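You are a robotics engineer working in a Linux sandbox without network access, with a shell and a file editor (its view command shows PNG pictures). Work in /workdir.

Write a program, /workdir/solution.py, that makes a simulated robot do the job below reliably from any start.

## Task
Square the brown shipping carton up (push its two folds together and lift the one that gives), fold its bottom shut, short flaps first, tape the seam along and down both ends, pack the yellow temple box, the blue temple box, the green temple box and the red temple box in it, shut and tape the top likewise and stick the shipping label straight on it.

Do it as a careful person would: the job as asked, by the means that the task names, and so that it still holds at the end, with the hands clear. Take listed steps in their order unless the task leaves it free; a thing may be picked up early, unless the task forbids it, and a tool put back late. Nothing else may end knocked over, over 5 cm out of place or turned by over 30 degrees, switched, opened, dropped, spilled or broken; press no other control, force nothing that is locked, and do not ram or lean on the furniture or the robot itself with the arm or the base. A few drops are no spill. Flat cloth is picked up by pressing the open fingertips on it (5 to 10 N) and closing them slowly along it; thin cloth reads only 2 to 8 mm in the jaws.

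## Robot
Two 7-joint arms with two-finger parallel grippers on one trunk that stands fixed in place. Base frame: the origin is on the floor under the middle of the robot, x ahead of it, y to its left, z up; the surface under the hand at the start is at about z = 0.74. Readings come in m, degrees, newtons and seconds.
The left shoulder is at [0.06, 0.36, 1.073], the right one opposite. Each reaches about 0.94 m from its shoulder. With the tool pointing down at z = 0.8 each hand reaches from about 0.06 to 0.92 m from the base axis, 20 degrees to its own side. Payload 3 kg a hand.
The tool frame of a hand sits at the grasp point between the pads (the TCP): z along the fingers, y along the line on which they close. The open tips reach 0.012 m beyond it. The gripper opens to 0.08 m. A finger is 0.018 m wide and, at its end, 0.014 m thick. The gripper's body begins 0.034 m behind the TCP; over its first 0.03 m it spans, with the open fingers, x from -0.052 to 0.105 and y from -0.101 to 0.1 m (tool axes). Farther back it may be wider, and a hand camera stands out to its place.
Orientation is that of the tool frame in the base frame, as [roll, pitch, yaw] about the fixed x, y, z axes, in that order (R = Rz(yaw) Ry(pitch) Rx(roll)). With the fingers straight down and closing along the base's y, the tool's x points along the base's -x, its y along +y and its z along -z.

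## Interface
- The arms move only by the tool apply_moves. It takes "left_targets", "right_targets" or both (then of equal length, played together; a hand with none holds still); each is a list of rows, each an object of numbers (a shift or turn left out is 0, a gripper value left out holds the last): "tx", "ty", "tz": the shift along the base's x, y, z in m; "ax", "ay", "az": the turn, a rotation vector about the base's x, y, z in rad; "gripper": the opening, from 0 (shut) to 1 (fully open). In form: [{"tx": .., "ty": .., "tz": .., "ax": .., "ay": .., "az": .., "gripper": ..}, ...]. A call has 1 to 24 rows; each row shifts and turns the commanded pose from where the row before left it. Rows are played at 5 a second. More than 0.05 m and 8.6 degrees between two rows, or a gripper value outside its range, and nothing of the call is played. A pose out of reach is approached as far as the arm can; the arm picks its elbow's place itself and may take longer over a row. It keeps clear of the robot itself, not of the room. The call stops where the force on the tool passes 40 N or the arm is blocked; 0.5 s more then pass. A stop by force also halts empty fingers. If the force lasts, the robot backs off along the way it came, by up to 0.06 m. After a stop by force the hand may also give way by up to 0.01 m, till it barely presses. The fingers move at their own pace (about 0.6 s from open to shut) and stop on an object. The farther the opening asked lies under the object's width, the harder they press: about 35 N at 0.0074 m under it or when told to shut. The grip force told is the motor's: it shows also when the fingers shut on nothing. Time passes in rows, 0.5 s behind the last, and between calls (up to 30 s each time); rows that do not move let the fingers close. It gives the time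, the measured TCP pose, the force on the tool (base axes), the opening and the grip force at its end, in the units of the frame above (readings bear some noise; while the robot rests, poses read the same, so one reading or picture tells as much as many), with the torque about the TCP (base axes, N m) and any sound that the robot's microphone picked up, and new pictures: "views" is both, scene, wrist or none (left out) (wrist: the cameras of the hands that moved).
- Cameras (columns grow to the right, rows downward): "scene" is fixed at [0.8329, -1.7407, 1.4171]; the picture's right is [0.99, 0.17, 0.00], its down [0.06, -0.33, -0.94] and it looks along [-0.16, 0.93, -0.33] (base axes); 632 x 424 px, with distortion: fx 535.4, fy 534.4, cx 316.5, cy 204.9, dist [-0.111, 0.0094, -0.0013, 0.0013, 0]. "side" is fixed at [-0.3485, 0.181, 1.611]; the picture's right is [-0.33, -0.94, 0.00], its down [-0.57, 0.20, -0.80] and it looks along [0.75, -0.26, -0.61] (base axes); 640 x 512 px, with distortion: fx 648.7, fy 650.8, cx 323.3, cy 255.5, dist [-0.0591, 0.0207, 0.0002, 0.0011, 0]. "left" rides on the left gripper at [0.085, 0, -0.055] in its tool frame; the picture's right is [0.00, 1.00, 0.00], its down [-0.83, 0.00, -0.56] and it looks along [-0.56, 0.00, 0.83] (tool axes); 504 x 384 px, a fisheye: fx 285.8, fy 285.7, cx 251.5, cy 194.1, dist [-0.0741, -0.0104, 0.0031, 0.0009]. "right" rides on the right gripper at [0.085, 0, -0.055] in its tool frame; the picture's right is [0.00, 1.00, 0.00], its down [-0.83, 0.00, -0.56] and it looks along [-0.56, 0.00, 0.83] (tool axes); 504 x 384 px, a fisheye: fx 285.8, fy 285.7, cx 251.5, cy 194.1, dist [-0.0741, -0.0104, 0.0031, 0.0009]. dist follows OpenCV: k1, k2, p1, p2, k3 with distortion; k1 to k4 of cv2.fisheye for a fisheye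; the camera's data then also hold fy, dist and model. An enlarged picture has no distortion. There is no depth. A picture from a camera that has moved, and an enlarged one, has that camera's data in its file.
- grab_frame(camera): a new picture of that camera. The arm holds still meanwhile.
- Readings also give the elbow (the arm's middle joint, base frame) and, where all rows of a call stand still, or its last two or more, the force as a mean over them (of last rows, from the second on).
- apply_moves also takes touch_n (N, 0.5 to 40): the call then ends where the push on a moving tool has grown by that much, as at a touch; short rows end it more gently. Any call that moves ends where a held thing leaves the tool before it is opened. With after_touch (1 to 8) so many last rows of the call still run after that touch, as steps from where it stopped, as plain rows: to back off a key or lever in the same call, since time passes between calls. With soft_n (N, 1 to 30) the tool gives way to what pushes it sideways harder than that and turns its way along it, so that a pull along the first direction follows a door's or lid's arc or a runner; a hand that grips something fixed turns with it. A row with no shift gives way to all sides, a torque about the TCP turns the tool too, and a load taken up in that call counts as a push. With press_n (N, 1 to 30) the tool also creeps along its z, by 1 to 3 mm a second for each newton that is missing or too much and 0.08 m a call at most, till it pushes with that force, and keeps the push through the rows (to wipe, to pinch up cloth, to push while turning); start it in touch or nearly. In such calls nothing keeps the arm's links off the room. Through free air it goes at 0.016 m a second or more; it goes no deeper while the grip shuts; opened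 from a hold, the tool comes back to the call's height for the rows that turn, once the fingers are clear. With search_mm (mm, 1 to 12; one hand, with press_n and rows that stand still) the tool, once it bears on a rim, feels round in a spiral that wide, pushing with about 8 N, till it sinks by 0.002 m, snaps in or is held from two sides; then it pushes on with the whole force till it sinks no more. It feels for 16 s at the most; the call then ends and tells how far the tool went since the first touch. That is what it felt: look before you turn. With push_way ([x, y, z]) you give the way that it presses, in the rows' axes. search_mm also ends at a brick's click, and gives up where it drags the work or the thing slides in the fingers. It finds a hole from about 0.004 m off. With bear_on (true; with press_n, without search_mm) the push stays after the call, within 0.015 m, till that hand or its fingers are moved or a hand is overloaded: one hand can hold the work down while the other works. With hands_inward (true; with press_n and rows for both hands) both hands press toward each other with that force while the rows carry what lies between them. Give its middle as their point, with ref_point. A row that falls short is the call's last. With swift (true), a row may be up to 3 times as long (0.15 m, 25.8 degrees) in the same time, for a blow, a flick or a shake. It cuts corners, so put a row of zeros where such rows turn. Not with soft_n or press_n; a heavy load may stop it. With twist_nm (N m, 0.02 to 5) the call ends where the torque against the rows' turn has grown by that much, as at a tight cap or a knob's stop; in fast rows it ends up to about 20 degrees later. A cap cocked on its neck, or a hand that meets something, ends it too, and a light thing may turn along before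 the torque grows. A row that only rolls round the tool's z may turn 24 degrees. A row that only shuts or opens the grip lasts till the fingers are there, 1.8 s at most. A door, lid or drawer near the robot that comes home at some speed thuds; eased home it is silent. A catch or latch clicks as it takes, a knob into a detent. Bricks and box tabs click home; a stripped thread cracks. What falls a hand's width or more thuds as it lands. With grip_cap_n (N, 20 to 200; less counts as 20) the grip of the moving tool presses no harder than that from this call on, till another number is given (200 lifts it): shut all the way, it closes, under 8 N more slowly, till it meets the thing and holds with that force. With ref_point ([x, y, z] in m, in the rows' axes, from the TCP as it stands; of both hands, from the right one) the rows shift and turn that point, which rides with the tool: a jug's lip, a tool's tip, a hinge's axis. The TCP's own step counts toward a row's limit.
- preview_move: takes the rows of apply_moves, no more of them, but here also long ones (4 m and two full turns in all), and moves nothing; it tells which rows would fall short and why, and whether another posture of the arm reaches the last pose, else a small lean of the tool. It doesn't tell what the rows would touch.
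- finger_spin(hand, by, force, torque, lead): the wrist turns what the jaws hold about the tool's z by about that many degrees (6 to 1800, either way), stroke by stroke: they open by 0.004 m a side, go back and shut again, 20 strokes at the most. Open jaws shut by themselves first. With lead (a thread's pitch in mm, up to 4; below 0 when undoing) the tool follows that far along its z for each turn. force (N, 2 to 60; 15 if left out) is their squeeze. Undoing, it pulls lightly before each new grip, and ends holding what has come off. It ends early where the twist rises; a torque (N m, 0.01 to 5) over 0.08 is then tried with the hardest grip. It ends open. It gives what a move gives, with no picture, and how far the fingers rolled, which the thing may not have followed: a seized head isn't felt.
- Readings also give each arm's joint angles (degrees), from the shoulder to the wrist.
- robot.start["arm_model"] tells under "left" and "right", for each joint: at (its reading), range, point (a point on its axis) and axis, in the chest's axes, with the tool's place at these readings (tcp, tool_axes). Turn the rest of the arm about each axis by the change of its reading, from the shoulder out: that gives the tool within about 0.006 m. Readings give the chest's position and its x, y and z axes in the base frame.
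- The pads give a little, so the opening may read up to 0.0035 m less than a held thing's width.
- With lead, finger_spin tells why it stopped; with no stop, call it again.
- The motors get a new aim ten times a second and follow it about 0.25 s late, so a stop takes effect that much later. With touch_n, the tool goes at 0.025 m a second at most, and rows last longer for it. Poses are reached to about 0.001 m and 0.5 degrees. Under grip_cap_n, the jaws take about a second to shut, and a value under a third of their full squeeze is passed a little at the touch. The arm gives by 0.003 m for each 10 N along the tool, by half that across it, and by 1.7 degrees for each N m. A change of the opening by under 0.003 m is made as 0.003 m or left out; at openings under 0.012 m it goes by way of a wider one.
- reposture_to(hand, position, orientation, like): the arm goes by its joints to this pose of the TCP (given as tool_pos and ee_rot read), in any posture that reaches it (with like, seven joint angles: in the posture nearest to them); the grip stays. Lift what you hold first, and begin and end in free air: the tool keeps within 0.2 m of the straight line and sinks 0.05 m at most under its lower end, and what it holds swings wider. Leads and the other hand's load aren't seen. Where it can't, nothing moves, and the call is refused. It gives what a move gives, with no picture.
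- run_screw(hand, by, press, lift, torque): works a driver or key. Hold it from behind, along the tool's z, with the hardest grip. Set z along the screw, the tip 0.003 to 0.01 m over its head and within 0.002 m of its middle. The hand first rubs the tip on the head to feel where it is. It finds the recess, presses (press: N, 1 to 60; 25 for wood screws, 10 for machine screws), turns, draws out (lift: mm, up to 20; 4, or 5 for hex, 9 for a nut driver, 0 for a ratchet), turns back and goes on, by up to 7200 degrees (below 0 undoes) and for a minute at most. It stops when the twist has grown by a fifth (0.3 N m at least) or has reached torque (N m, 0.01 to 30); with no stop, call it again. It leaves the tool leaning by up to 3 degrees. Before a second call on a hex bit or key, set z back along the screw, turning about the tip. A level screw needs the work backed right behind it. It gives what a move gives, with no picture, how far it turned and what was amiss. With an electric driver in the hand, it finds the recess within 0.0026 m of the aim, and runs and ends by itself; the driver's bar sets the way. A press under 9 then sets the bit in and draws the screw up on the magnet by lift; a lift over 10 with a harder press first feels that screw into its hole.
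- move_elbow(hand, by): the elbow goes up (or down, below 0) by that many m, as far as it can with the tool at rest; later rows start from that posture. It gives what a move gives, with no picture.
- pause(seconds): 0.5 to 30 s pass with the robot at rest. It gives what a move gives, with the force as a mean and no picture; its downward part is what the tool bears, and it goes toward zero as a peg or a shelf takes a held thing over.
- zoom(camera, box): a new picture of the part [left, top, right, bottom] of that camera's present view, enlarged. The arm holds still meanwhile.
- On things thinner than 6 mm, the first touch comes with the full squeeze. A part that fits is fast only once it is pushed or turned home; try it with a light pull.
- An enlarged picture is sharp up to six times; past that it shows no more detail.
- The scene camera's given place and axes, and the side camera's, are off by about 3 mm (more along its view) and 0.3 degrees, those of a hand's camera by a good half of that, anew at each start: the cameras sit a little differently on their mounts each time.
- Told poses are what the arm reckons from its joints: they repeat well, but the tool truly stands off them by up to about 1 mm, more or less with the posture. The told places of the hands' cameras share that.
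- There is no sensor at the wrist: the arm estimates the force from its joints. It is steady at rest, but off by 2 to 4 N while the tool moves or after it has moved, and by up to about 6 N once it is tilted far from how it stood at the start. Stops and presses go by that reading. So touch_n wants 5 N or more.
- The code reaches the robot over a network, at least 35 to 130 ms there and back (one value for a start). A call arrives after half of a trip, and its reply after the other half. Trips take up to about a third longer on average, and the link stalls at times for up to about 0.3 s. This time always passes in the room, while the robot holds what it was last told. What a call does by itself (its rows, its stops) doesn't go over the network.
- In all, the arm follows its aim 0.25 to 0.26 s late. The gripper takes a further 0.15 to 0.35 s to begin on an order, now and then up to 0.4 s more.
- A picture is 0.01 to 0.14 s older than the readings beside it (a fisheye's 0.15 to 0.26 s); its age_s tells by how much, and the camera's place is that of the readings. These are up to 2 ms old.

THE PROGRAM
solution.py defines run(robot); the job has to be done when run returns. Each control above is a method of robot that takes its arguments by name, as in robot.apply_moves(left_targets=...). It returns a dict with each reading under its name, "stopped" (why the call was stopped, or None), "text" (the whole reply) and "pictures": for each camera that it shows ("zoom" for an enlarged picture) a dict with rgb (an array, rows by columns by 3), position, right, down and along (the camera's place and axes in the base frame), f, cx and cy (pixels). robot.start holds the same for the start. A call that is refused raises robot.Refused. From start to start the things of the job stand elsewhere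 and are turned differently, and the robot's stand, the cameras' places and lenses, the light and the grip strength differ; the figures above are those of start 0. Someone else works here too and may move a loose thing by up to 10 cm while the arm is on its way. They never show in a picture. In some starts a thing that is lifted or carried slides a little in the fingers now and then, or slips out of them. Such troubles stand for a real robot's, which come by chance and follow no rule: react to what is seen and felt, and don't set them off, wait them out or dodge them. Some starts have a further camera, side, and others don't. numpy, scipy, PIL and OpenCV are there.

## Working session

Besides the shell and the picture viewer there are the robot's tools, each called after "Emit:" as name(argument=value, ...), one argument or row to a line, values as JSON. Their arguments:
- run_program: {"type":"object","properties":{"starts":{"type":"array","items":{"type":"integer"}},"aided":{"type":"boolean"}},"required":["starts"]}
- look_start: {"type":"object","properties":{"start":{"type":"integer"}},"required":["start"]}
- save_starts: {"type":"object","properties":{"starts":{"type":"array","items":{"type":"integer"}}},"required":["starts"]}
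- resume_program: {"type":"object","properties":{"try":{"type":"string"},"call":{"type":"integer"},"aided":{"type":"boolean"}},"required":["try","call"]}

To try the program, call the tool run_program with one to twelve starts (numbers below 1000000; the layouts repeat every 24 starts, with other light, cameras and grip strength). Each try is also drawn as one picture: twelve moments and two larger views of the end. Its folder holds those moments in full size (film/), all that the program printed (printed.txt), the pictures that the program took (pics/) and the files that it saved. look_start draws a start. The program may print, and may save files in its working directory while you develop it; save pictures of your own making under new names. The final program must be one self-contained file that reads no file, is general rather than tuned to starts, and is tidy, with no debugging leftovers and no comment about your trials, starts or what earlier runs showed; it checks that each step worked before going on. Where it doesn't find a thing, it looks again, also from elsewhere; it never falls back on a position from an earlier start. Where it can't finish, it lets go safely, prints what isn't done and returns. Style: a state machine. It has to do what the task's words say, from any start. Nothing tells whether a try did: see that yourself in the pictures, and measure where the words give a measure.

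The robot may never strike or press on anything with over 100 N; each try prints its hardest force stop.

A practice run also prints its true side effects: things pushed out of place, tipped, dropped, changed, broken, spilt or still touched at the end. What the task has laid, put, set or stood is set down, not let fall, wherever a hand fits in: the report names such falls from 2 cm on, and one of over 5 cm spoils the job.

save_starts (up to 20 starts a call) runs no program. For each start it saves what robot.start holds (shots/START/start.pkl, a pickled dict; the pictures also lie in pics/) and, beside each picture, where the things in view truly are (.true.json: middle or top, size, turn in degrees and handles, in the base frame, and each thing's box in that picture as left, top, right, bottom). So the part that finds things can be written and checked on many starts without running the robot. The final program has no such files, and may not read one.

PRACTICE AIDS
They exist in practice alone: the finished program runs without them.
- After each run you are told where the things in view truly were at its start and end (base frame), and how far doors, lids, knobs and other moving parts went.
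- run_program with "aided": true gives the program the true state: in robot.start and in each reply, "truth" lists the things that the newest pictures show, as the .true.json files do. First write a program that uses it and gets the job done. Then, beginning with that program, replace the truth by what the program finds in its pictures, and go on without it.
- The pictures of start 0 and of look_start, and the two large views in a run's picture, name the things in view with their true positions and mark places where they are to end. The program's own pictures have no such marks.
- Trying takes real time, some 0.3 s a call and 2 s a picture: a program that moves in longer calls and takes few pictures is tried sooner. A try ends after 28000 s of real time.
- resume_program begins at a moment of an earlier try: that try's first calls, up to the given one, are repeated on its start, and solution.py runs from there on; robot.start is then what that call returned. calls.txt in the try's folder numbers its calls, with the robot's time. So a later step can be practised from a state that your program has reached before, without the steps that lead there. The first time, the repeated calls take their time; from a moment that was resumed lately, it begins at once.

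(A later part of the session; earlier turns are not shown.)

```bash
cd /workdir; cat src/70_pack.py
```

```text
    # ---- turning over

    def clamping(self, axis, turn, tilt, gap):
        """Both hands at the carton's end walls, on an axis through them. The left one's open
        fingers turn the carton, which spins on a corner of the right one's fingertips."""
        edge = HEEL if tilt > 0 else TOE
        return (axis.at(0, 0, 0, rot(X, turn)).at(-END - gap, 0, edge[0], aim(180, tilt - 90), edge),
                axis.at(END + gap, 0, 0, rot(X, 35) @ aim(180, 48) @ rot(X, 6), TOE + Y * FINGER))

    def approach_ends(self, left, right, posture):
        """Bring both hands into their postures for clamping, high over the carton's ends."""
        arms, along = self.arms, self.carton.pose.R[:, 0]
        arms.fly(left=arms.target["left"], jaws={"left": STROKE, "right": 0},
                 right=Pose(right.p + Z * 0.08 + along * 0.05, aim(bearing(along) + 150, 10)))
        arms.reposture("right", right, (-45, 40, 35, 98, 35, 72, -162))
        arms.reposture("left", left, posture)

    def clamp(self, axis, turn, tilt):
        """Close in on the end walls from above. It gives the gap at which the hands hold firmly."""
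        arms = self.arms
        left, right = self.clamping(axis, turn, tilt, 0.012)
        arms.move(left=left, right=right, step=0.025, rest=1)
        free = arms.force("right") - arms.force("left")
        for gap in np.arange(-0.001, -0.008, -0.001):
            left, right = self.clamping(axis, turn, tilt, gap)
            arms.move(left=left, right=right, step=0.004)
            if (arms.force("right") - arms.force("left") - free) @ axis.R[:, 0] > 17:
                self.clamped = True
                return gap
        raise Trouble("the carton is not between the hands")

    def carry(self, gap, *stations):
        """Lead the clamped carton through stations: its axis, its turn and the left hand's tilt."""
        path = []
        for (a, *before), (b, *after) in zip(stations, stations[1:]):
            angles = np.subtract(after, before)
            count = int(max(np.linalg.norm(b.p - a.p) / 0.014, (np.degrees(np.linalg.norm(turn_between(a, b))) + np.hypot(*angles)) / 5)) + 1
            path += [self.clamping(between(a, b, i / count), *(before + angles * i / count), gap) for i in range(1, count + 1)]
        left, right = map(list, zip(*path))
        self.arms.move(left=left, right=right)

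    def unclamp(self, axis, gap):
        """Set the upright carton down and draw the hands back."""
        path = [self.clamping(axis.moved(Z * z), 180, -44, g) for z, g in ((-0.001, gap), (-0.001, 0.004), (0.01, 0.02))]
        left, right = map(list, zip(*path))
        self.arms.move(left=left, right=right, step=0.004)
        self.clamped = False
        left, right = self.clamping(axis.moved(Z * 0.17), 180, -44, 0.045)
        self.arms.fly(left=left, right=right)

    def packing_pose(self):
        """A place for the carton with room for both hands beside it, and for one at each box."""
        start, others = self.table.local(self.work_poses()[0].p)[0], self.obstacles()
        middles, skins = [block.pose.p for block in self.boxes.values()], (hand_skin(STROKE), hand_skin(0))

        def room(pose):
            hands = self.clamping(pose.at(0, 0, AXIS), 180, -44, 0.015)
            return min(0.01, clearance(middles, Carton(pose, True).boards()) - 0.112, slack("left", hands[0]) - 0.015,
                       *[clearance(hand(skin), others) for hand, skin in zip(hands, skins)])

        return max((self.table.at(start + shift, 0.13, 0, rot(Z, yaw))
                    for shift in np.arange(0.06, 0.17, 0.015) for yaw in (-40, -45, -34, -50)), key=room)

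    def turn_over(self):
        """Lift the carton between both hands, roll it over and set it on its taped bottom."""
        self.review_boxes()
        arms, carton, goal = self.arms, self.see_carton(flaps=SHUT), self.packing_pose()
        first, last = carton.pose.at(0, 0, carton.top - AXIS), goal.at(0, 0, AXIS)
        aloft = self.work_poses()[0].at(0.02, -0.005, 0.22, rot(Z, -25) @ rot(Y, 10))
        left, right = self.clamping(first.moved(Z * 0.12), 0, 45, 0.03)
        arms.fly(left=Pose(left.p + Z * 0.08 - first.R[:, 0] * 0.05, aim(first.yaw + 60, 10)))
        self.approach_ends(left, right, (45, 18, 0, 118, 88, 8, 85))
        gap = self.clamp(first, 0, 45)
        rolling = [(aloft, turn, np.interp(turn, (0, 60, 120, 180), (45, 14, 6, -22))) for turn in range(0, 181, 20)]
        self.carry(gap, (first, 0, 45), (first.moved(Z * 0.05), 0, 45), *rolling,
                   (last.moved(Z * 0.06), 180, -44), (last.moved(Z * 0.01), 180, -44))
        self.unclamp(last, gap)
        self.carton = Carton(goal, True, 180 - carton.shear, (1.3,) * 4)
        self.see_carton(flaps=UNBENT)
        self.park("left", "right")
        return "check_packing"

    # ---- packing

    def swing_to(self, goal, **options):
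        """Lead the right hand, fingers down, to a goal; it turns the way that its wrist allows."""
        start = self.arms.target["right"]
        middle = (start.p + goal.p) / 2
        yaw = bearing(middle - SHOULDER["right"]) + 45 + (wrist_spin(start) + wrist_spin(goal)) / 2
        detour = np.degrees(np.linalg.norm(turn_between(start, goal))) > 90
        self.arms.fly(right=[Pose(middle, aim(yaw))] * int(detour) + [goal], turn=8, rest=1, **options)

    def next_colour(self):
        return next(colour for colour in PACKING_ORDER if colour in self.boxes)

    def see_boxes(self, reach):
        """Measure the boxes on the table that the open right hand sees. It gives their colours."""
        shot = self.arms.shot("right", BODY_ROW)
        shot.hiding += corners_of(hand_blocks(self.arms.pose("right"), STROKE - 0.006)[4:])
        shot.hiding.append(self.label((CORNERS - 0.5) * (LABEL + 0.008)))
        found = {colour: find_box(shot, colour, block.pose, reach) for colour, block in self.boxes.items()}
        found = {colour: block for colour, block in found.items()
                 if block and np.linalg.norm(block.pose.p - self.boxes[colour].pose.p) < (reach * 1.5 if colour == self.next_colour() else 0.13)}
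        self.boxes.update(found)
        return list(found)

    def look_for_box(self, colour):
        """Look where the box was, and then over the table."""
        middle = self.carton.pose.p
        places = [(self.boxes[colour].pose.p, 0.33)] + [(middle + self.table.R @ vec(x, y, 0), 0.42) for x, y in
                                                        ((-0.25, 0.05), (-0.1, 0.17), (0.15, 0), (-0.1, -0.05))]
        for place, distance in places:
            view = looking_at(place, distance, aim(bearing(place - SHOULDER["right"]), -5))
            self.swing_to(within_reach("right", view), jaws={"right": STROKE})
            self.boxes[colour] = box_block(on_table(*place[:2], 0))
            if colour in self.see_boxes(0.26):
                return
        raise Trouble(f"the {colour} box can't be seen")

    def room_for(self, colour, grip):
        """How freely the hand stands at a grip on a box."""
        others = self.obstacles(but=colour) + self.carton.boards()
        skin = hand_skin(2 * self.boxes[colour].high[1] + 0.012)
        if slack("right", grip.moved(Z * 0.1)) < 0.01 or abs(wrist_spin(grip)) > 150:
            return -1.0
        return min(clearance(grip.moved(Z * z)(skin), others) for z in (0, 0.04))

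    def best_grip(self, colour):
        """The grip for packing a box; failing that, the freest one. Also whether it is the former."""
        block = self.boxes[colour]

        def worth(grip):
            return min(self.room_for(colour, grip), 0.012) - 1e-5 * abs(wrist_spin(grip))

        grip = max((box_grip(block, end) for end in (0, 180)), key=worth)
        if worth(grip) > 0.002:
            return grip, True
        return max((box_grip(block, end, offset, pitch) for offset in (0, -0.015, 0.015, -0.03, 0.03, -0.04, 0.04)
                    for pitch in (0, -20, 20) for end in (0, 180)), key=worth), False

    def pick_box(self):
        """Find the next box, look again from right above it, grip it and lift it."""
        arms, colour = self.arms, self.next_colour()
        self.look_for_box(colour)
        for _ in range(3):
            planned = self.boxes[colour].pose
            self.swing_to(self.best_grip(colour)[0].moved(Z * 0.1))
            require(colour in self.see_boxes(0.18), f"the {colour} box has gone")
            grip, final = self.best_grip(colour)
            if np.linalg.norm(self.boxes[colour].pose.p - planned.p) < 0.012 and (grip.R * arms.target["right"].R).sum() > 2.7:
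                break
        else:
            raise Trouble(f"the {colour} box keeps moving")
        block = self.boxes[colour]
        arms.move(right=grip.moved(Z * 0.03), jaws={"right": 2 * block.high[1] + 0.012}, step=0.025, rest=1)
        require(not arms.move(right=grip, step=0.005, touch_n=9), f"a finger meets something at the {colour} box")
        arms.grip(right=0)
        arms.move(right=grip.moved(Z * 0.05), step=0.015)
        require(abs(arms.opening("right") - 2 * block.high[1]) < 0.006, f"the {colour} box is not in the jaws")
        self.held = Block(grip.inverse() @ block.pose, block.low, block.high)
        return "place_box" if final else "shift_box"

    def shift_box(self):
        """Set the held box down at a free place nearby, to grip it anew."""
        arms, colour = self.arms, self.next_colour()
        old, others = self.boxes[colour].pose, self.obstacles(but=colour) + self.carton.boards()
        places = [self.table.at(x, y, 0, rot(Z, 90 + wrap(old.yaw - self.table.yaw - 90 + 90, 360) // 180 * 180))
                  for x in self.table.local(self.carton.pose.p)[0] - np.arange(0.24, 0.4, 0.03) for y in np.arange(0.09, 0.25, 0.03)]

        def worth(place):
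            block = Block(place, self.held.low, self.held.high)
            room = min(0.015, clearance(block.skin(), others), self.room_for(colour, place @ self.held.pose.inverse()),
                       max(self.room_for(colour, box_grip(block, end)) for end in (0, 180)))
            return room - 0.02 * np.linalg.norm(place.p - old.p)

        place = max(places, key=worth)
        down = place @ self.held.pose.inverse()
        rise = max(0.12 + down.p[2] - arms.target["right"].p[2], 0)
        arms.move(right=arms.target["right"].moved(Z * rise), step=0.03)
        self.swing_to(down.moved(Z * (arms.target["right"].p[2] - down.p[2])), step=0.03)
        arms.move(right=down.moved(Z * 0.015), step=0.025)
        arms.move(right=down, step=0.005, touch_n=7)
        arms.grip(right=2 * self.held.high[1] + 0.012)
        arms.fly(right=down.moved(Z * 0.12))
        self.boxes[colour], self.held = Block(place, self.held.low, self.held.high), None
        return "check_packing"

    def over_carton(self):
        """The right hand's pose for looking straight down into the open carton."""
        rim = self.carton.pose(0, 0, self.carton.crease + FLAP)
        views = [looking_at(rim, 0.24, aim(self.carton.pose.yaw + 90, pitch)) for pitch in (-20, -16, -12, -8)]
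        return next((view for view in views if slack("right", view) > 0.025), views[-1])

    def look_inside(self):
        """For each box in the carton, from where to where it lies along the seam."""
        self.swing_to(self.over_carton())
        shot = self.arms.shot("right")
        plan = Plan(shot, self.see_carton([shot], flaps=UNBENT).pose(0, 0, 0.041), 0.16)
        place, spans = self.carton.pose.local(plan.points), {}
        inside = (np.abs(place[..., 0]) < LONG / 2 + 0.01) & (np.abs(place[..., 1]) < SHORT / 2 + 0.01)
        for colour in PACKING_ORDER:
            parts = [blob for blob in plan.blobs((plan.evidence(colour) > 0.3) & inside) if blob.sum() > 25]
            if parts and hull_of(parts).sum() * plan.CELL ** 2 > 0.002:
                spans[colour] = np.percentile(place[np.any(parts, axis=0)][:, 0], (1, 99))
        return spans

    def see_held_box(self, shot, colour):
        """Measure how the box sits in the jaws: it may slide and tilt between the pads."""
        hand, held = self.arms.pose("right"), self.held

        def seat(q):
            return Block(hand.at(*q[:3], rot(Y, q[3])) @ held.pose, held.low, held.high)

        view = View(shot, hand(0.03, 0, 0), 0.065, rim=0.001)
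        evidence = view.filled(view.evidence(colour), [seat((x, y, 0, 0)).corners() for x in (-0.006, 0.006) for y in (-0.002, 0.002)])
        found, score = fit([(view, evidence)], lambda q: [seat(q).corners()], np.zeros(4), (0.006, 0.001, 0.003, 4), rounds=16)
        require(score > 0.35, f"the {colour} box sits badly in the jaws")
        self.held = Block(hand.inverse() @ seat(found * (1, 0, 1, 1)).pose, held.low, held.high)
        return seat(found)

    def inside(self, x, z, y=0.021):
        """The right hand's fingertips in the carton. Off its middle, the hand leans to fit in."""
        lean = np.sign(x) * np.interp(abs(x), (0, 0.02, 0.025), (0, 6, 10))
        return self.carton.pose.at(x, y, z, rot(Y, -lean) @ aim(90, PACKING_PITCH), TIP)

    def enter(self):
        """Go in between the flaps: the hand's back goes first and makes room for its camera."""
        way = [self.inside(0, self.carton.crease + FLAP + z, y) for y, z in
               ((0.016, 0.04), (0.016, -0.055), (0.026, -0.062), (0.026, -0.078), (0.021, -0.09))]
        self.arms.move(right=way[0], step=0.03)
        require(not self.arms.move(right=way[1:], step=0.005, touch_n=9), "the hand does not pass between the flaps")

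    def leave(self):
        self.arms.move(right=[self.inside(0, 0.08), self.inside(0, 0.225)], step=0.025)

    def place_box(self):
        """Lower the box into the carton and lean it on the rim of a short bottom flap."""
        arms, colour, x, view = self.arms, self.next_colour(), self.slot, self.over_carton()
        arms.move(right=between(arms.target["right"], Pose(view.p, arms.target["right"].R), 0.15).moved(Z * 0.17), step=0.03)
        self.swing_to(view, step=0.03)
        shot = arms.shot("right", BODY_ROW)
        block = self.see_held_box(shot, colour)
        if not -0.059 < (self.held.corners() @ rot(Y, -PACKING_PITCH).T)[:, 0].min() < -0.040:
            return "shift_box"
        shot.hiding.append(Block(block.pose, block.low - 0.002, block.high + 0.002).corners())
        shot.last_row = FINGER_ROW
        self.see_carton([shot], flaps=UNBENT)
        floor = 2 * BOARD + TABLE_Z - self.inside(0, 0)(self.held.corners())[:, 2].min()
        self.enter()
        arms.move(right=[self.inside(x, 0.07), self.inside(x, floor)], step=0.005, touch_n=8)
        if arms.pose("right")(TIP)[2] - TABLE_Z > floor + 0.018 and self.roomy:
            self.leave()
            return "shift_box"
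        arms.grip(right=2 * self.held.high[1] + 0.008)
        self.held = None
        arms.move(right=self.inside(0.92 * x, max(0.058, arms.pose("right")(TIP)[2] - TABLE_Z + 0.03)), step=0.015)
        if len(self.boxes) > 1:
            self.push_apart(-0.02 * np.sign(x), len(PACKING_ORDER) - len(self.boxes) + 1)
        self.leave()
        return "check_packing"

    def push_apart(self, x, count):
        """Come down between the boxes and push them toward the end walls: with the shut fingers,
        and farther by opening them, as far as so many boxes leave room."""
        arms, end = self.arms, 0.02 * np.sign(self.slot)
        arms.move(right=self.inside(x, 0.058), jaws={"right": 0}, step=0.015, rest=1)
        if arms.move(right=self.inside(x, 0.021), step=0.005, touch_n=8):
            return
        arms.move(right=[self.inside(end, 0.021)] + [self.inside(-0.6 * end, 0.021)] * (count > 2), step=0.008)
        arms.grip(right=0.064 if count > 2 else STROKE)
        arms.move(right=self.inside(-0.6 * end if count > 2 else -end, 0.021), step=0.008)
        arms.move(right=self.inside(0, 0.025), jaws={"right": 0.02}, step=0.004)

    def check_packing(self):
        """Note which boxes lie in the carton, and see that there is room for the next one."""
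        for tries_left in (2, 1, 0):
            spans = self.look_inside()
            self.boxes = {colour: block for colour, block in self.boxes.items() if colour not in spans}
            if not self.boxes:
                self.done("pack the boxes")
                return "bring_back"
            edges = [-LONG / 2, *np.ravel(sorted(spans.values(), key=min)), LONG / 2]
            low, high = max(zip(edges[::2], edges[1::2]), key=lambda gap: min(gap[1], 0.07) - max(gap[0], -0.07))
            middle = (low + high) / 2
            offset = np.clip(max(-low, high) - 0.045, 0.018, 0.025) if len(self.boxes) > 1 else min(abs(middle), 0.025)
            self.slot = offset if middle > 0 else -offset
            self.roomy = min(self.slot - low, high - self.slot) > BOX[1] / 2 + FINGER + 0.004
            if self.roomy or not tries_left:
                return "pick_box"
            self.enter()
            self.push_apart(np.clip(middle, -0.02, 0.02), len(spans))
            self.leave()

    def recover_packing(self):
        """Draw the hand up; a box that it still holds is set down and taken anew."""
        arms, hand = self.arms, self.arms.pose("right")
        arms.settle("right")
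        holds = self.held and abs(arms.opening("right") - 2 * self.held.high[1]) < 0.006
        tip = self.carton.pose.local(hand(TIP))
        if np.all(np.abs(tip) < (LONG / 2, SHORT / 2, 0.2)):
            self.leave()
        else:
            arms.fly(right=within_reach("right", hand.moved(Z * max(0.24 - tip[2], 0))), step=0.025)
        if holds:
            return "shift_box"
        self.held = None
        return "check_packing"

    def bring_back(self):
        """Slide the packed carton between both hands to where they can fold and tape it."""
        arms, carton = self.arms, self.see_carton(flaps=UNBENT)
        first, last = carton.pose.at(0, 0, AXIS), self.work_pose().at(0, 0, AXIS)
        left, right = self.clamping(first.moved(Z * 0.17), 180, -44, 0.045)
        self.approach_ends(left, right, (45, 35, -10, 100, 70, 35, -100))
        gap = self.clamp(first, 180, -44)
        self.carry(gap, (first, 180, -44), (last, 180, -44))
        self.unclamp(last, gap)
        self.carton = Carton(last.moved(-Z * AXIS), True, carton.shear, carton.flaps)
        self.see_carton(flaps=UNBENT)
        return "fold_short_flaps"
```

```bash
cd /workdir; ls runs | tail -12; cat runs/079_start20/out.txt | cut -c1-220; cat dev/lay.py; cat dev/ld.py; ls dev
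```

```text
077_start0
077_start2
078_start0
078_start2
078_start4
078_start5
079_start20
079_start3
079_start4
079_start5
079_start7
079_start8
0 survey t=0 real=0
3 open_tube t=2 real=8
  6 lying d[-3 -0] sh2 s0.74 err[-1 3] -0.9 Lw2 
  19 lying d[0 1] sh22 s0.84 err[-2 2] -0.4 Lw22 
19 stand_up t=36 real=37
  35 see d[-2 -11] y-29.7 sh41 fl[0 -0 0 2] s0.72 err[2 2] -0.3 Lw41 
35 square t=64 real=67
39 TROUBLE square a pose is out of reach ['square:941', 'move:656']
  39  Lw41  l[-165 -23 307] F[-0 -0 1] w34 e0 r[78 -40 301] F[-0 1 -0] w33 e0
39 recover_erecting t=78 real=77
  48 see d[-2 0] y-29.6 sh41 fl[0 2 0 1] s0.70 err[1 2] -0.4 Lw41 
48 square t=96 real=101
52 TROUBLE square a pose is out of reach ['square:941', 'move:656']
  52  Lw41  l[-160 -23 302] F[0 1 1] w34 e0 r[75 -38 294] F[-1 2 -2] w33 e0
52 recover_erecting t=110 real=111
  61 see d[-1 -1] y-29.5 sh40 fl[0 2 0 2] s0.70 err[1 2] -0.5 Lw41 
61 square t=125 real=128
65 TROUBLE square a pose is out of reach ['square:941', 'move:656']
  65  Lw41  l[-159 -23 302] F[-0 0 -1] w34 e0 r[76 -40 294] F[0 1 -0] w33 e0
65 recover_erecting t=138 real=138
  74 see d[-1 -0] y-29.8 sh40 fl[0 2 0 2] s0.71 err[2 2] -0.2 Lw41 
74 square t=155 real=162
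78 TROUBLE square a pose is out of reach ['square:941', 'move:656']
  78  Lw41  l[-159 -23 302] F[0 -1 1] w34 e0 r[76 -40 295] F[0 1 0] w33 e0
78 recover_erecting t=170 real=173
  87 see d[-1 0] y-29.5 sh40 fl[-0 1 1 2] s0.68 err[1 2] -0.5 Lw41 
87 square t=186 real=191
91 TROUBLE square a pose is out of reach ['square:941', 'move:656']
  91  Lw41  l[-161 -23 303] F[-1 -0 0] w34 e0 r[76 -39 294] F[1 2 -1] w33 e0
91 give_up t=198 real=200
94 end None real=206 ['square the carton', 'fold its bottom', 'tape its bottom', 'pack the boxes', 'fold its top', 'tape its top', 'put the tape gun back', 'stick the label on straight'] {}
exec(open("/workdir/dev/plan.py").read())
LAY=pickle.load(open('/workdir/dev/lay.pkl','rb'))
def layout(s):
    tr=truth(s); L={}
    L['boxes']={c:box_block(on_table(*tr[c+' temple box']['centre'][:2],tr[c+' temple box']['yaw'])) for c in PACKING_ORDER if c+' temple box' in tr}
    t=tr.get('shipping label'); L['label']=on_table(*t['centre'][:2],t['yaw']+90,FEEDER_TOP) if t else None
    L['flat']=on_table(*LAY[s][0]) if s in LAY and LAY[s][0] else None; L['gun']=on_table(*LAY[s][1],GUN_HEIGHT) if LAY[s][1] else None
    L['tr']=tr; return L
"load the built sources without the dev tail; helpers to load pictures and states"
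import glob,json,pickle,sys,os
sys.path.insert(0,'/workdir/dev')
exec(''.join(open(f).read() for f in sorted(glob.glob('/workdir/src/[1-9]*.py'))))
np.set_printoptions(precision=3,suppress=True,linewidth=200)
def loadpic(f):
    d=json.load(open(f[:-4]+'.json')); d['rgb']=cv2.imread(f)[:,:,::-1].copy(); return d
def loadshot(f,last_row=FINGER_ROW):
    run=os.path.dirname(f); cam=f[:-4].split('_')[-1]; st=sorted(glob.glob(run+'/../st_*.pkl'))[0]
    return Shot(loadpic(f),pickle.load(open(st,'rb'))[3]['white'][cam],[],last_row)
def thaw(x):
    if isinstance(x,tuple) and len(x)==3 and isinstance(x[0],str) and x[0]=='obj':
        o=object.__new__(globals()[x[1]]); o.__dict__.update(thaw(x[2])); return o
    return {k:thaw(v) for k,v in x.items()} if isinstance(x,dict) else [thaw(v) for v in x] if isinstance(x,list) else x
def loadjob(pat):
    n,state,d,ad=pickle.load(open(sorted(glob.glob(pat))[-1],'rb')); j=object.__new__(Job); j.__dict__.update(thaw(d))
    j.arms=object.__new__(Arms); j.arms.__dict__.update(thaw(ad)); return j
__pycache__
col.py
exp_label.py
f1.py
f2.py
f3.py
f4.py
f5.py
g1.py
g10.py
g11.py
g12.py
g2.py
g3.py
g4.py
g5.py
g6.py
g7.py
g8.py
g9.py
k1.py
k2.py
k3.py
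k4.py
kin.py
l1.py
l2.py
last.sh
lay.pkl
lay.py
ld.py
lib0.py
m.png
mock.py
mos.py
ov1.py
ov2.py
p1.py
piv.py
plan.py
q1.py
seq.py
t1.py
t2.py
tab.py
tab2.py
tab3.py
tab4.py
tail.py
top.py
v1.py
v2.py
vb.py
vs.py
vt.py
w1.py
w2.py
w3.py
w4.py
x.txt
```

```bash
cd /workdir; cat src/60_tape.py src/80_label.py
```

```text
    # ---- taping

    def see_gun(self):
        """Find the lying tape gun, from further places if need be."""
        for yaw, pitch, distance in ((-5, 20, 0.36), (20, 15, 0.42), (-25, 25, 0.46)):
            view = looking_at(self.gun(GUN_MIDDLE), distance, aim(yaw, pitch))
            self.arms.fly(right=within_reach("right", view), jaws={"right": STROKE}, rest=1)
            found = find_gun(self.arms.shot("right"), self.gun(GUN_MIDDLE), 0.35)
            if found:
                self.gun = found
                return found
        raise Trouble("the tape gun can't be seen")

    def swing_gun(self, angle):
        """Turn the lying gun about its roll, with one finger at the end of its handle: the far
        finger of the open hand pulls (angle below 0), the shut fingers push."""
        arms, gun, pull = self.arms, self.gun, angle < 0
        farthest = gun if pull else gun.at(*GUN_PIVOT, rot(Z, angle), GUN_PIVOT)

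        def touching(turn, yaw, gap=0.0):
            place = gun.at(*GUN_PIVOT, rot(Z, turn), GUN_PIVOT)(-0.046, (0.013 + gap) * np.sign(angle), 0.004)
            return Pose(place + rot(Z, yaw) @ Y * (STROKE / 2 if pull else FINGER), aim(yaw, 40))

        yaws = farthest.yaw - np.arange(20, 41, 4)
        yaw = next((y for y in yaws if slack("right", touching(max(angle, 0), y, 0.007)) > 0.006), yaws[-1])
        start = touching(0, yaw, 0.007 if pull else 0.012)
        arms.fly(right=within_reach("right", start.moved(Z * 0.07)), jaws={"right": STROKE * pull}, rest=2)
        arms.move(right=start, step=0.015)
        arms.move(right=[touching(turn, yaw) for turn in np.linspace(0, angle, 6)], step=0.012)
        end = touching(angle, yaw, 0.008)
        arms.fly(right=[end, end.moved(Z * 0.07 - rot(Z, yaw) @ X * 0.02)], step=0.02)

    def find_gun_home(self):
        """Where someone has moved the gun to, it belongs from now on."""
        last = self.gun
        if np.linalg.norm(self.see_gun()(GUN_MIDDLE) - last(GUN_MIDDLE)) > 0.02 or self.gun_place is None:
            self.gun_home, self.gun_place = self.gun, None
        return "take_gun"

    def take_gun(self):
        """Swing the gun's handle into reach, grip it behind the roll and lift it."""
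        arms = self.arms

        def can_take(gun, margin):
            return (slack("right", gun @ GUN_GRIP) > margin
                    and wrap(gun.yaw - bearing(gun.p - SHOULDER["right"])) < 48 - 400 * margin)

        if not can_take(self.gun, 0.003):
            self.swing_gun(next((a for a in range(-6, -46, -2)
                                 if can_take(self.gun.at(*GUN_PIVOT, rot(Z, a), GUN_PIVOT), 0.012)), -45))
            require(can_take(self.see_gun(), 0.003), "the tape gun is out of reach")
        arms.reposture("right", (self.gun @ GUN_GRIP).moved(Z * 0.09), TAKING_GUN)
        gun = find_gun(arms.shot("right", BODY_ROW), self.gun(GUN_MIDDLE), 0.25)
        if gun is None or np.linalg.norm(gun.p - self.gun.p) > 0.015:
            return "find_gun_home"
        self.gun, self.gun_place, grip = gun, self.gun_place or gun, gun @ GUN_GRIP
        arms.move(right=[grip.moved(Z * 0.03), grip], jaws={"right": 0.05}, step=0.015)
        arms.grip(right=0)
        self.grip = GUN_GRIP
        arms.move(right=[grip.moved(Z * 0.02), grip.moved(Z * 0.1 - gun.R[:, 0] * 0.02)], step=0.015, rest=1)
        self.see_gun_in_hand()
        return "lay_gun_down" if self.taped else "bring_gun"

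    def holds_gun(self):
        return self.grip is not None and 0.018 < self.arms.opening("right") < 0.032

    def see_gun_in_hand(self):
        """Measure how the gun sits in the jaws: it may slide and tilt between the pads. Shading
        feigns a small tilt, so only a large one is believed."""
        require(self.holds_gun(), "the tape gun is not in the jaws")
        shot = self.arms.shot("right", BODY_ROW)
        shot.hiding.clear()
        ideal, pads = self.arms.pose("right") @ GUN_GRIP.inverse(), GUN_GRIP.p

        def seat(q):
            return ideal.at(*(pads + q[:3]), rot(Y, q[3]) @ rot(Z, q[4]), pads)

        view = View(shot, ideal(0.095, 0.015, 0.02), 0.07)
        found, score = fit([(view, view.evidence("red"))], lambda q: gun_red_shapes(seat(q)), np.zeros(5),
                           (0.007, 0.001, 0.003, 3, 1), pull=vec(0, 30, 30, 0, 30), rounds=30)
        require(score > 0.2, "the tape gun sits badly in the jaws")
        tilted = abs(found[3]) > 3.6
        self.grip = seat(found * (1, 0, tilted, tilted, 0)).inverse() @ self.arms.pose("right")

    def rolling(self, x, z, swing):
        """The right hand's pose for the gun's roller at x, z in the plane of the seam, with the
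        gun's head swung to the right from straight down and the roller's axis along the end walls."""
        R = np.column_stack([vec(sin(swing), 0, -cos(swing)), vec(cos(swing), 0, sin(swing)), -Y])
        return self.carton.pose.at(x, 0, z, rot(Z, self.carton.shear - 90) @ R, ROLLER) @ self.grip

    def carrying_gun(self):
        """Poses and postures from the gun's place to the carton's right end; the elbow swings over."""
        at = self.carton.pose.at
        return [(at(0.27, -0.04, 0.28, rot(Z, 100) @ GUN_GRIP.R), (30, 35, -55, 95, 70, 55, 95)),
                (at(0.24, -0.08, 0.33, rot(Z, 125) @ GUN_GRIP.R), (-15, 10, 0, 105, 35, 55, 85)),
                (at(0.24, -0.08, 0.33, rot(Z, 160) @ GUN_GRIP.R), (-65, 30, 60, 100, 0, 80, 70)),
                (self.rolling(0.16, 0.25, -60), (-80, 55, 80, 100, 25, 42, -30))]

    def carry_gun(self, pose, like):
        self.arms.reposture("right", pose, like)
        require(self.holds_gun(), "the tape gun has left the jaws")

    def bring_gun(self):
        for pose, like in self.carrying_gun():
            self.carry_gun(pose, like)
        return "tape_right_end"

    def on_seam(self, station, lift=0.0):
        """The hand's pose at a station of the tape's way: its length from the middle of the seam
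        (to the right), how far the board there faces right from up, and the gun's swing."""
        length, facing, swing = station
        out = ROLLER_RADIUS + lift
        return self.rolling(np.clip(length, -END, END) + out * sin(facing),
                            self.carton.top - max(abs(length) - END, 0) + out * cos(facing), swing)

    def held_back(self, station):
        """How far the roller stands off its aim, outward from the board."""
        arms, roller = self.arms, self.grip.local(ROLLER)
        outward = self.carton.pose.R @ vec(sin(station[1]), 0, cos(station[1]))
        return (arms.pose("right")(roller) - arms.target["right"](roller)) @ outward

    def bear_on(self, station):
        """Set the roller's aim so deep that the board holds the roller back by its bite."""
        for _ in range(8):
            missing = self.bite + self.idle - self.held_back(station)
            if abs(missing) < 0.0009:
                return
            self.depth += np.clip(missing, -0.004, 0.0028)
            self.arms.move(right=self.on_seam(station, -self.depth), step=0.002)
        raise Trouble("the roller finds no firm board")

    def set_roller(self, station, cant=0):
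        """From just off the board, look how the gun sits and set the roller down, canted so far."""
        self.arms.move(right=self.on_seam(station, 0.007), step=0.01, rest=1)
        self.see_gun_in_hand()
        self.grip = Pose().at(*ROLLER, rot(Y, cant), ROLLER) @ self.grip
        self.depth, self.idle, self.since_rip = 0.0, max(self.held_back(station), 0), [station]
        self.arms.move(right=[self.on_seam(station, 0.006), self.on_seam(station)], step=0.003)

    def lay_tape(self, *stations):
        """Roll on through the stations. The roll rips for each 2 cm that it pays out; where the
        tape snaps or stays silent, the roller starts again, otherwise canted, where it last ripped."""
        arms, ahead, cants = self.arms, [], [2, -2, 4, -4]
        for a, b in zip((self.since_rip[-1], *stations), stations):
            ahead += list(np.linspace(a, b, int(abs(b[0] - a[0]) / 0.017) + 2)[1:])
        while ahead:
            passed = self.since_rip
            self.bear_on(passed[-1])
            passed.append(ahead.pop(0))
            arms.move(right=self.on_seam(passed[-1], -self.depth), step=0.004, turn=4)
            heard = arms.listen()
            if ("snap" in heard and len(passed) > 2) or (abs(passed[-1][0] - passed[0][0]) > 0.04 and "rip" not in heard):
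                require(cants, "the tape does not stick")
                arms.move(right=[self.on_seam(station, 0.007) for station in passed[::-1]], step=0.01)
                self.set_roller(passed[0], cants.pop(0))
                ahead = passed[1:] + ahead
            elif "rip" in heard:
                self.since_rip = passed[-1:]

    def tape_right_end(self):
        """Start the strip low on the right wall and roll it up over the edge."""
        arms, last = self.arms, (END - 0.004, 0, -52)
        first = (END + (0.047 if self.carton.upright else 0.051), 90, -55)
        arms.move(right=[self.on_seam((END, 90, -60), 0.025), self.on_seam(first, 0.02)], step=0.02)
        self.bite = ROLLER_BITE
        self.set_roller(first)
        self.lay_tape((END + 0.03, 90, -64), (END + 0.002, 90, -64))
        arms.move(right=self.on_seam((END, 65, -62), -0.6 * self.depth - 0.001), step=0.003)
        self.depth, self.idle, self.since_rip = 0.0025, 0.0, [last]
        arms.move(right=[self.on_seam(station, -self.depth) for station in ((END, 35, -58), last)], step=0.003)
        return "tape_seam"

    def tape_seam(self):
        """Roll on to the left edge; the left hand lets go of the seam on the way."""
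        arms = self.arms
        self.lay_tape((0.1, 0, -38))
        for station in ((0.075, 0, -27), (0.06, 0, -20), (0.045, 0, -12), (0.03, 0, -5), (0.015, 0, -3)):
            self.lay_tape(station)
            for _ in range(5):      # with the elbow low, the wrist turns over instead of bending back
                turned, bent = arms.joints("right")[4:6]
                if ((turned > -70 and station[0] > 0.04) or bent < 9) and arms.now["right_elbow"][2] > 1.14:
                    arms.call("move_elbow", hand="right", by=-0.035)
        self.lay_tape((-0.01, 0, 0))
        require(arms.joints("right")[5] > -15, "the right wrist bends the wrong way")
        waiting = self.steadying(0.28, -0.12)
        arms.move(left=arms.target["left"].moved(Z * 0.04 - self.carton.pose.R[:, 0] * 0.02), step=0.015)
        arms.fly(left=waiting, jaws={"left": 0})
        arms.reposture("left", waiting, (35, 15, -5, 85, 35, 75, -155))
        self.lay_tape((0.01 - END, 0, 12))
        return "tape_left_end"

    def steadying(self, height, shift=0.0):
        """The left hand's shut fingers on the far flap, with the arm over the tape gun."""
        return self.carton.pose.at(shift - 0.053, 0.062, self.carton.top + height, aim(-50, 30) @ rot(Z, 70), TIP)

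    def tape_left_end(self):
        """Steady the carton, roll the strip down the left wall and tear it off."""
        arms = self.arms
        swing, tail, self.bite = (74, 0.047, 0.0044) if self.carton.upright else (82, 0.062, 0.0034)
        first, last = (-END - 0.005, -90, swing), (-END - tail, -90, swing)
        arms.move(right=[self.on_seam((0.01 - END, 0, s), 0.009) for s in np.linspace(12, swing, 5)], step=0.02)
        arms.move(left=[self.steadying(0.07), self.steadying(0.012)], step=0.025)
        arms.move(left=self.steadying(-0.0065), step=0.004)
        arms.move(right=[self.on_seam((-END, facing, swing), 0.008) for facing in (-30, -60, -90)], step=0.006)
        self.set_roller(first)
        self.lay_tape(last)
        arms.move(right=self.on_seam(last, 0.02), step=0.01)
        arms.move(left=self.steadying(0.04), step=0.015)
        arms.fly(left=self.steadying(0.28, -0.12))
        arms.move(right=[self.rolling(-0.17, self.carton.top + 0.01, 65), self.rolling(-0.16, self.carton.top + 0.09, 35)], step=0.02)
        require("snap" in arms.listen(), "the tape did not tear off")
        self.taped = True
        return "return_gun"

    def return_gun(self):
        """Carry the gun back from over the carton; the wrist turns back on the way."""
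        arms, way = self.arms, self.carrying_gun()[::-1]
        if arms.joints("right")[4] < -50:
            arms.move(right=[self.rolling(0, self.carton.top + 0.08, 10), self.rolling(0.15, 0.25, 2)], step=0.03)
            way.insert(0, (self.rolling(0.16, 0.25, -25), (-82, 62, 88, 110, -15, 22, -30)))
        start = min(range(len(way)), key=lambda i: np.abs(np.subtract(way[i][1], arms.joints("right"))).sum())
        for pose, like in way[start:]:
            self.carry_gun(pose, like)
        return "lay_gun_down"

    def lay_gun_down(self):
        """Lay the gun down where it was taken; if the seam is not taped yet, it is taken anew."""
        arms = self.arms
        self.see_gun_in_hand()
        down = self.gun_place @ self.grip
        self.carry_gun(down.moved(Z * 0.09), TAKING_GUN)
        arms.move(right=down.moved(Z * 0.02), step=0.015)
        arms.move(right=down, step=0.005, touch_n=12)
        arms.grip(right=0.05)
        self.gun, self.grip = self.gun_place, None
        arms.fly(right=down.moved(Z * 0.1))
        return "check_tape" if self.taped else "look_again_for_gun"

    def check_tape(self):
        """Look at the strip from both ends. One with gaps gets another over it."""
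        arms, carton = self.arms, self.carton
        self.park("right")
        arms.fly(left=PARKED["left"])
        arms.fly(right=looking_at(carton.pose(END, 0, carton.top), 0.36, aim(carton.pose.yaw + 160, 20)),
                 left=looking_at(carton.pose(0, 0, carton.top), 0.46, aim(self.table.yaw, 25)), rest=1)
        shots, self.strips = [arms.shot(hand) for hand in SHOULDER], self.strips + 1
        if bare_length(shots, self.see_carton(shots, flaps=SHUT)) < 0.015:
            self.done("tape its top" if carton.upright else "tape its bottom")
        elif self.strips < 3:
            self.taped = False
            return "look_again_for_gun"
        return "tidy_gun" if carton.upright else "turn_over"

    def tidy_gun(self):
        """Swing the gun's handle back to how it lay."""
        home = self.gun_home
        for _ in range(3):
            angle = wrap(home.yaw - self.see_gun().yaw)
            if abs(angle) < 12:
                break
            self.swing_gun(np.clip(angle - 4 * np.sign(angle), -35, 35))
        require(abs(angle) < 28 and np.linalg.norm(self.gun(GUN_MIDDLE) - home(GUN_MIDDLE)) < 0.045,
                "the tape gun is not back in its place")
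        self.done("put the tape gun back")
        return "take_label"

    def recover_taping(self):
        """Take the roller off the carton. A gun that is still held is laid down and taken anew."""
        arms, carton = self.arms, self.carton
        arms.settle("left", "right")
        if not self.holds_seam() and arms.pose("left").p[2] < carton.top + TABLE_Z + 0.2:
            arms.move(left=arms.target["left"].moved(Z * 0.04), step=0.015)
            arms.fly(left=self.steadying(0.28, -0.12))
        gun = arms.pose("right") @ (self.grip or GUN_GRIP).inverse()
        x, _, z = carton.pose.local(gun(ROLLER))
        aside = carton.pose.R[:, 0] * np.sign(x) * 0.015 * (z < carton.top)
        if self.holds_gun() and gun.R[2, 2] > 0.7 and gun.p[2] < TABLE_Z + 0.2:
            arms.fly(right=arms.target["right"].moved(Z * 0.03), step=0.015)
            return "lay_gun_down"
        arms.fly(right=[arms.target["right"].moved(aside + Z * rise) for rise in (0, max(carton.top + 0.06 - z, 0))], step=0.02)
        if self.holds_gun():
            return "return_gun"
        self.gun, self.grip = on_table(*gun(GUN_MIDDLE)[:2], self.gun.yaw, GUN_HEIGHT).at(*-GUN_MIDDLE), None
        return "look_again_for_gun"

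    def look_again_for_gun(self):
        """After a mishap, measure the carton and the gun anew, and hold the seam shut again."""
        arms = self.arms
        self.park("right")
        if self.holds_seam():
            self.see_shut_carton()
        else:
            self.park("left")
            if min(self.see_carton(spread=0.02, flaps=(15, 0, 15, 0)).flaps) < 78:
                return "recover_folding"
            self.carton.flaps[:] = 90
            arms.fly(left=self.carton.pose.at(-0.2, 0, self.carton.crease + 0.15, aim(0, 45)), jaws={"left": 0.048})
            arms.move(left=self.holding_seam(0.03), step=0.025)
            arms.move(left=self.holding_seam(-0.008), step=0.007)
        self.see_gun()
        return "take_gun"

    # ---- labelling

    def see_label(self):
        """Find the label on its feeder, from further places if need be."""
        for yaw, distance in ((45, 0.26), (20, 0.33), (70, 0.38)):
            self.swing_to(within_reach("right", looking_at(self.label.p, distance, aim(yaw))), jaws={"right": 0.052})
            found = find_label(self.arms.shot("right"), self.label.p, 0.2, FEEDER_TOP, self.label.yaw)
            if found:
                self.label = found
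                return found
        raise Trouble("the label is not on its feeder")

    def label_on_feeder(self):
        """The left hand looks whether the label is still there."""
        self.arms.fly(left=looking_at(self.label.p, 0.33, aim(-45)), rest=1)
        found = find_label(self.arms.shot("left"), self.label.p, 0.2, FEEDER_TOP, self.label.yaw)
        self.arms.fly(left=PARKED["left"])
        return found is not None

    def take_label(self):
        """Pinch the label's free end and peel it off the feeder."""
        arms = self.arms
        self.park("right")
        self.see_carton(flaps=SHUT)
        self.park("left")
        label = self.see_label()
        arms.fly(right=Pose(label(-0.16, 0, 0.19), aim(label.yaw + 45)))
        arms.reposture("right", pinching(label, -0.09, 0.15), (-25, 50, 55, 120, -110, 20, -25))
        arms.fly(right=pinching(label, -0.025, 0.04), step=0.025)
        arms.move(right=pinching(label, 0.005, 0.006), step=0.012)
        require(not arms.move(right=pinching(label, 0.03, 0.006), step=0.005, touch_n=10), "a finger meets the feeder")
        arms.move(right=pinching(label, 0.033, 0.021), step=0.004)
        arms.grip(right=0.03)
        arms.move(right=pinching(label, 0.0235, 0.017), step=0.004)
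        arms.grip(right=0)
        self.label_held = True
        arms.move(right=[pinching(label, x, z) for x, z in ((0.024, 0.03), (0.034, 0.06), (0.034, 0.115))], step=0.008)
        arms.fly(right=pinching(label, -0.07, 0.18), step=0.025)
        return "lay_label"

    def label_place(self, y=SHORT / 4):
        """A pose on the carton's top for the label, with its free end to the right."""
        return self.carton.pose.at(0.016, y, self.carton.top, rot(Z, 180))

    def lay_label(self):
        """Look how the label hangs, let its far end touch the far flap and roll the rest down.
        The left hand holds it there while the right one's finger comes off the glue."""
        arms, middle, goal = self.arms, self.label_place(0), self.label_place()
        hover = pinching(middle, 0.055, 0.095)
        arms.reposture("right", hover.moved(Z * 0.07), (-58, 70, 75, 95, -30, 70, -186))
        arms.fly(right=hover, left=looking_at(middle(0.03, 0, 0.03), 0.33, aim(self.carton.pose.yaw, 15)),
                 jaws={"right": 0}, rest=1)

        def hanging(q):
            return middle.at(q[0], q[1], 0.095, rot(Z, q[2]) @ rot(Y, q[3]), (0.016 - LABEL[0] / 2, 0, 0))

        found, score = fit(label_sights(arms.shot("left"), self.carton), lambda q: [hanging(q)((CORNERS - 0.5) * LABEL)],
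                           (-0.002, 0, 0, 55), (0.004, 0.005, 4, 2), pull=vec(30, 0, 0, 30))
        require(score > 0.5, "the label is not in the jaws")
        aimed = goal @ middle.at(found[0], found[1], 0, rot(Z, found[2])).inverse() @ middle
        way = ((0.055, 0.095), (0.055, 0.079), (0.037, 0.06), (0.025, 0.04), (0.021, 0.026), (0.021, 0.018))
        arms.move(right=[pinching(aimed, x, z) for x, z in way], step=0.005, rest=1)
        holding = [goal.at(x, 0, z, aim(180, 34), HEEL) for x, z in ((0.075, 0.06), (0.046, 0.008), (0.046, -0.008))]
        arms.move(left=holding[:2], jaws={"left": 0}, step=0.02, rest=1)
        require(arms.move(left=holding[2], step=0.002, touch_n=8), "the carton's top is not felt")
        arms.move(right=pinching(aimed, 0.023, 0.022), jaws={"right": 0.012}, rest=3)
        self.label_held = False
        arms.move(right=pinching(aimed, -0.02, 0.022), step=0.005)
        arms.fly(right=pinching(aimed, -0.05, 0.16), left=holding[0].moved(Z * 0.06))
        arms.fly(left=PARKED["left"])
        return "press_label"

    def see_stuck_label(self):
        """Measure the label that lies on the carton's top."""
        goal = self.label_place()
        self.swing_to(looking_at(goal.p, 0.3, aim(goal.yaw, -15)), jaws={"right": 0})
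        shot = self.arms.shot("right")
        self.see_carton([shot], flaps=SHUT)
        found, score = fit(label_sights(shot, self.carton), lambda q: [goal.at(*q[:2], 0, rot(Z, q[2]))((CORNERS - 0.5) * LABEL)],
                           np.zeros(3), (0.02, 0.015, 8))
        require(score > 0.5, "the label does not lie on the carton")
        return goal.at(*found[:2], 0, rot(Z, found[2]))

    def press_label(self):
        """Dab the label down all over, and see that it is straight."""
        arms = self.arms
        self.park("right")
        label, places = self.see_stuck_label(), np.linspace(0.048, -0.048, 6)

        def dabbing(x, z):
            return label.at(x, 0, z, aim(0), TIP)

        arms.fly(right=dabbing(places[0], 0.012))
        require(arms.move(right=dabbing(places[0], -0.008), step=0.002, touch_n=7), "the carton's top is not felt")
        depth = label.local(arms.pose("right")(TIP))[2] - 0.0025
        for opening in (0, 0.026, 0.048):
            arms.move(right=dabbing(places[0], 0.007), jaws={"right": opening}, step=0.005, rest=3)
            arms.move(right=[dabbing(x, z) for x in places for z in (0.007, depth, depth, 0.007)], step=0.007)
            places = places[::-1]
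        arms.fly(right=dabbing(places[0], 0.1))
        skew = wrap(self.see_stuck_label().yaw - self.carton.pose.yaw, 180)
        self.park("right")
        if abs(skew) < 5:
            self.done("stick the label on straight")
```

```bash
cd /workdir; for r in runs/078* runs/079*; do echo $r $(grep -B1 -m1 " square t" $r/out.txt | head -1 | cut -c1-100); grep -n "out of reach" $r/log.txt | cut -c1-30 | tr '\n' ' ' | cut -c1-200; echo; done; sed -n 36,40p runs/079_start20/log.txt | cut -c1-600; cat dev/plan.py | head -70
```

```text
runs/078_start0 35 see d[3 -2] y-34.4 sh41 fl[-1 -0 1 1] s0.74 err[-1 -2] -0.6 Lw41
36:36 apply_moves t=70.1 l[560 

runs/078_start2 35 see d[-2 -4] y-44.9 sh39 fl[0 1 -0 2] s0.83 err[-1 -1] -0.1 Lw40

runs/078_start4

runs/078_start5 34 see d[1 -4] y-35.9 sh38 fl[-2 -1 -0 2] s0.85 err[-1 -2] -0.1 Lw39

runs/079_start20 35 see d[-2 -11] y-29.7 sh41 fl[0 -0 0 2] s0.72 err[2 2] -0.3 Lw41
38:38 apply_moves t=76.1 l[488 39:39 apply_moves t=77.9 l[529 51:51 apply_moves t=108.1 l[49 52:52 apply_moves t=110.2 l[53 64:64 apply_moves t=136.2 l[48 65:65 apply_moves t=138.1 l[53 77:77 apply_mo

runs/079_start3 35 see d[2 -7] y-47.3 sh40 fl[1 3 -0 3] s0.75 err[3 -2] 1.3 Lw40

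runs/079_start4 34 see d[-1 -3] y-53.2 sh41 fl[-0 2 -0 4] s0.74 err[5 -2] 0.2 Lw41

runs/079_start5 35 see d[-0 -5] y-35.9 sh40 fl[-2 -1 1 2] s0.80 err[-2 -1] -0.1 Lw41

runs/079_start7 36 see d[5 -1] y-44.3 sh38 fl[-1 -1 -0 0] s0.79 err[2 -2] -0.7 Lw40

runs/079_start8 34 see d[7 -7] y-46.3 sh39 fl[-1 -1 -1 1] s0.80 err[-1 -2] 0.3 Lw40
314:314 apply_moves t=641.7 l[ 317:317 apply_moves t=645.7 l[ 318:318 apply_moves t=646.5 l[ 

36 apply_moves t=69.4 l[390 31 1099] F[0 -0 -0] w0.0 q[35 -15 9 131 3 64 -3]    | Lw41  cart[-62 31] -0.3
37 grab_frame t=None     | Lw41  cart[-62 31] -0.3
38 apply_moves t=76.1 l[488 -260 1101] F[0 1 -0] w34.0 q[49 40 17 57 -22 82 -88] r[736 -432 1080] F[1 1 -0] w33.0 q[-42 22 42 96 -14 58 -9]   left hand out of reach, approached as far as the arm can: row 17 (row 17: the arm would meet the other arm; short by 0.017 m and 5.0 degrees) | Lw41  cart[-62 31] -0.3
39 apply_moves t=77.9 l[529 -291 1047] F[-0 0 1] w34.0 q[52 54 15 43 -29 80 -102] r[731 -426 1041] F[0 1 -0] w33.0 q[-42 23 40 101 -15 52 -8]   left hand out of reach, approached as far as the arm can: row 6 (row 6: the arm would meet the other arm; short by 0.005 m and 1.0 degrees) | Lw41  cart[-62 31] -0.3
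40 apply_moves t=79.5 l[498 -261 1108] F[1 2 0] w34.0 q[49 39 16 60 -28 78 -99] r[725 -428 1108] F[1 2 -0] w33.0 q[-43 19 42 96 -11 60 -10]    | Lw41  cart[-62 31] -0.3
exec(open('/workdir/dev/vt.py').read())
import kin
fq=kin.fq
def M(h,p):
    Q=kin.iks(h,p.p,p.R); Q=Q[np.abs(Q[:,0])<110]
    return (kin.margin(Q).max(),Q[kin.margin(Q).argmax()]) if len(Q) else (-99,None)
def W(ps): return [(p.p,p.R) for p in ps]
def show_path(h,ps,q0=None,n=8):
    m,P=kin.best_path(h,W(ps),q0=q0)
    print(' best',round(m), P if isinstance(P,str) else ' '.join(fq(q) for q in P[np.linspace(0,len(P)-1,n).astype(int)])); return P
def trk(h,ps,q0,n=8):
    m,P=kin.track(h,W(ps),q0); print(' track',round(m),len(P),' '.join(fq(q) for q in P[np.linspace(0,len(P)-1,n).astype(int)]) if len(P) else ''); return P
def links(h,q):
    P=kin.chain(h,q)[0][0]; f=P[5]+(P[6]-P[5])*0.45; P=np.vstack([P[:6],f])
    return np.vstack([np.linspace(a,b,8) for a,b in zip(P[:-1],P[1:])])
def gap(ql,qr):
    from scipy.spatial.distance import cdist
    return cdist(links('left',ql),links('right',qr)).min()-0.13
def swivel(h,Q):
    P=kin.chain(h,Q)[0]; S=P[:,0]; d=P[:,4]-S; d/=np.linalg.norm(d,axis=1)[:,None]; up=Z-d*d[:,2:]; up/=np.linalg.norm(up,axis=1)[:,None]
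    e=P[:,2]-S; return np.degrees(np.arctan2((e*np.cross(d,up)).sum(1),(e*up).sum(1)))
def manifold(h,p,title):
    im=np.full((230,220,3),255,np.uint8); Q=kin.iks(h,p.p,p.R,n=1500); Q=Q[Q[:,1]>0]
    for x in(-50,0,50): cv2.line(im,(110+x,0),(110+x,230),(200,200,200))
    for y in(-90,0,90): cv2.line(im,(0,int(120-y*.6)),(220,int(120-y*.6)),(200,200,200))
    if len(Q):
        for s,q in zip(swivel(h,Q),Q):
            k=min(abs(q[5])/25,1); cv2.circle(im,(int(110+s),int(120-q[4]*.6)),2,(0,int(200*(1-k)),255) if q[5]>0 else (255,int(200*(1-k)),0),-1)
    cv2.putText(im,title,(2,12),0,0.4,(0,0,0)); cv2.rectangle(im,(0,0),(219,229),(0,0,0)); return im
def fk(h,q):
    P,R=kin.chain(h,q); return Pose(P[0,-1],R[0])
def near(h,p,like):
    Q=kin.iks(h,p.p,p.R); return Q[((Q-like)**2).sum(1).argmin()]
from scipy.spatial import cKDTree
_HS={}
def hand_pts(o):
    if o not in _HS: _HS[o]=np.vstack([b.skin(0.02) for i,b in enumerate(hand_blocks(Pose(),o))])
    return _HS[o]
def arm_pts(h,q):
    P=kin.chain(h,q)[0][0]; f=P[5]+(P[6]-P[5])*0.2; P=np.vstack([P[:6],f])
    w,z,y=kin.wrist_axes(h,q); y=y*(1 if h=='right' else -1)
    return np.vstack([np.linspace(a,b,8) for a,b in zip(P[:-1],P[1:])]+[[w+y*0.035,w+y*0.07,w+y*0.06-z*0.06,w+y*0.05-z*0.12,w+y*0.04-z*0.18]])
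GUNPTS=np.vstack([cylinder(Pose(),0.130,0.027,0.0535,0.027),cylinder(Pose(),0.235,-0.0325,0.012,0.028),Block(Pose(),(-0.06,-0.011,-0.016),(0.1,0.011,0.016)).skin(0.02),Block(Pose(),(0.16,-0.04,-0.028),(0.228,0.01,0.028)).skin(0.02)])
class Body:
    "an arm over several postures"
    def __init__(s,h,Q,o,extra=None):
        Q=np.atleast_2d(Q); s.a=np.vstack([arm_pts(h,q) for q in Q]); s.h=np.vstack([fk(h,q)(hand_pts(o)) for q in Q])
        s.ta,s.th=cKDTree(s.a),cKDTree(s.h); s.tg=cKDTree(np.vstack([fk(h,q)(extra) for q in Q])) if extra is not None else None
    def gap(s,b):
        return min(s.ta.query(b.a)[0].min()-0.12,s.ta.query(b.h)[0].min()-0.06,s.th.query(b.a)[0].min()-0.06,s.th.query(b.h)[0].min())
    def gungap(s,b): return min(s.tg.query(b.a)[0].min()-0.06,s.tg.query(b.h)[0].min())
    def room(s,edge):
        o=9
        for P,r in((s.a,0.06),(s.h,0)):
            t=T0.local(P); lim=np.where((t[:,0]>0.42)&(t[:,2]<0.36),edge+0.338+0.284*t[:,2],edge+0.49); o=min(o,(lim-t[:,1]).min()-r)
        return o
```

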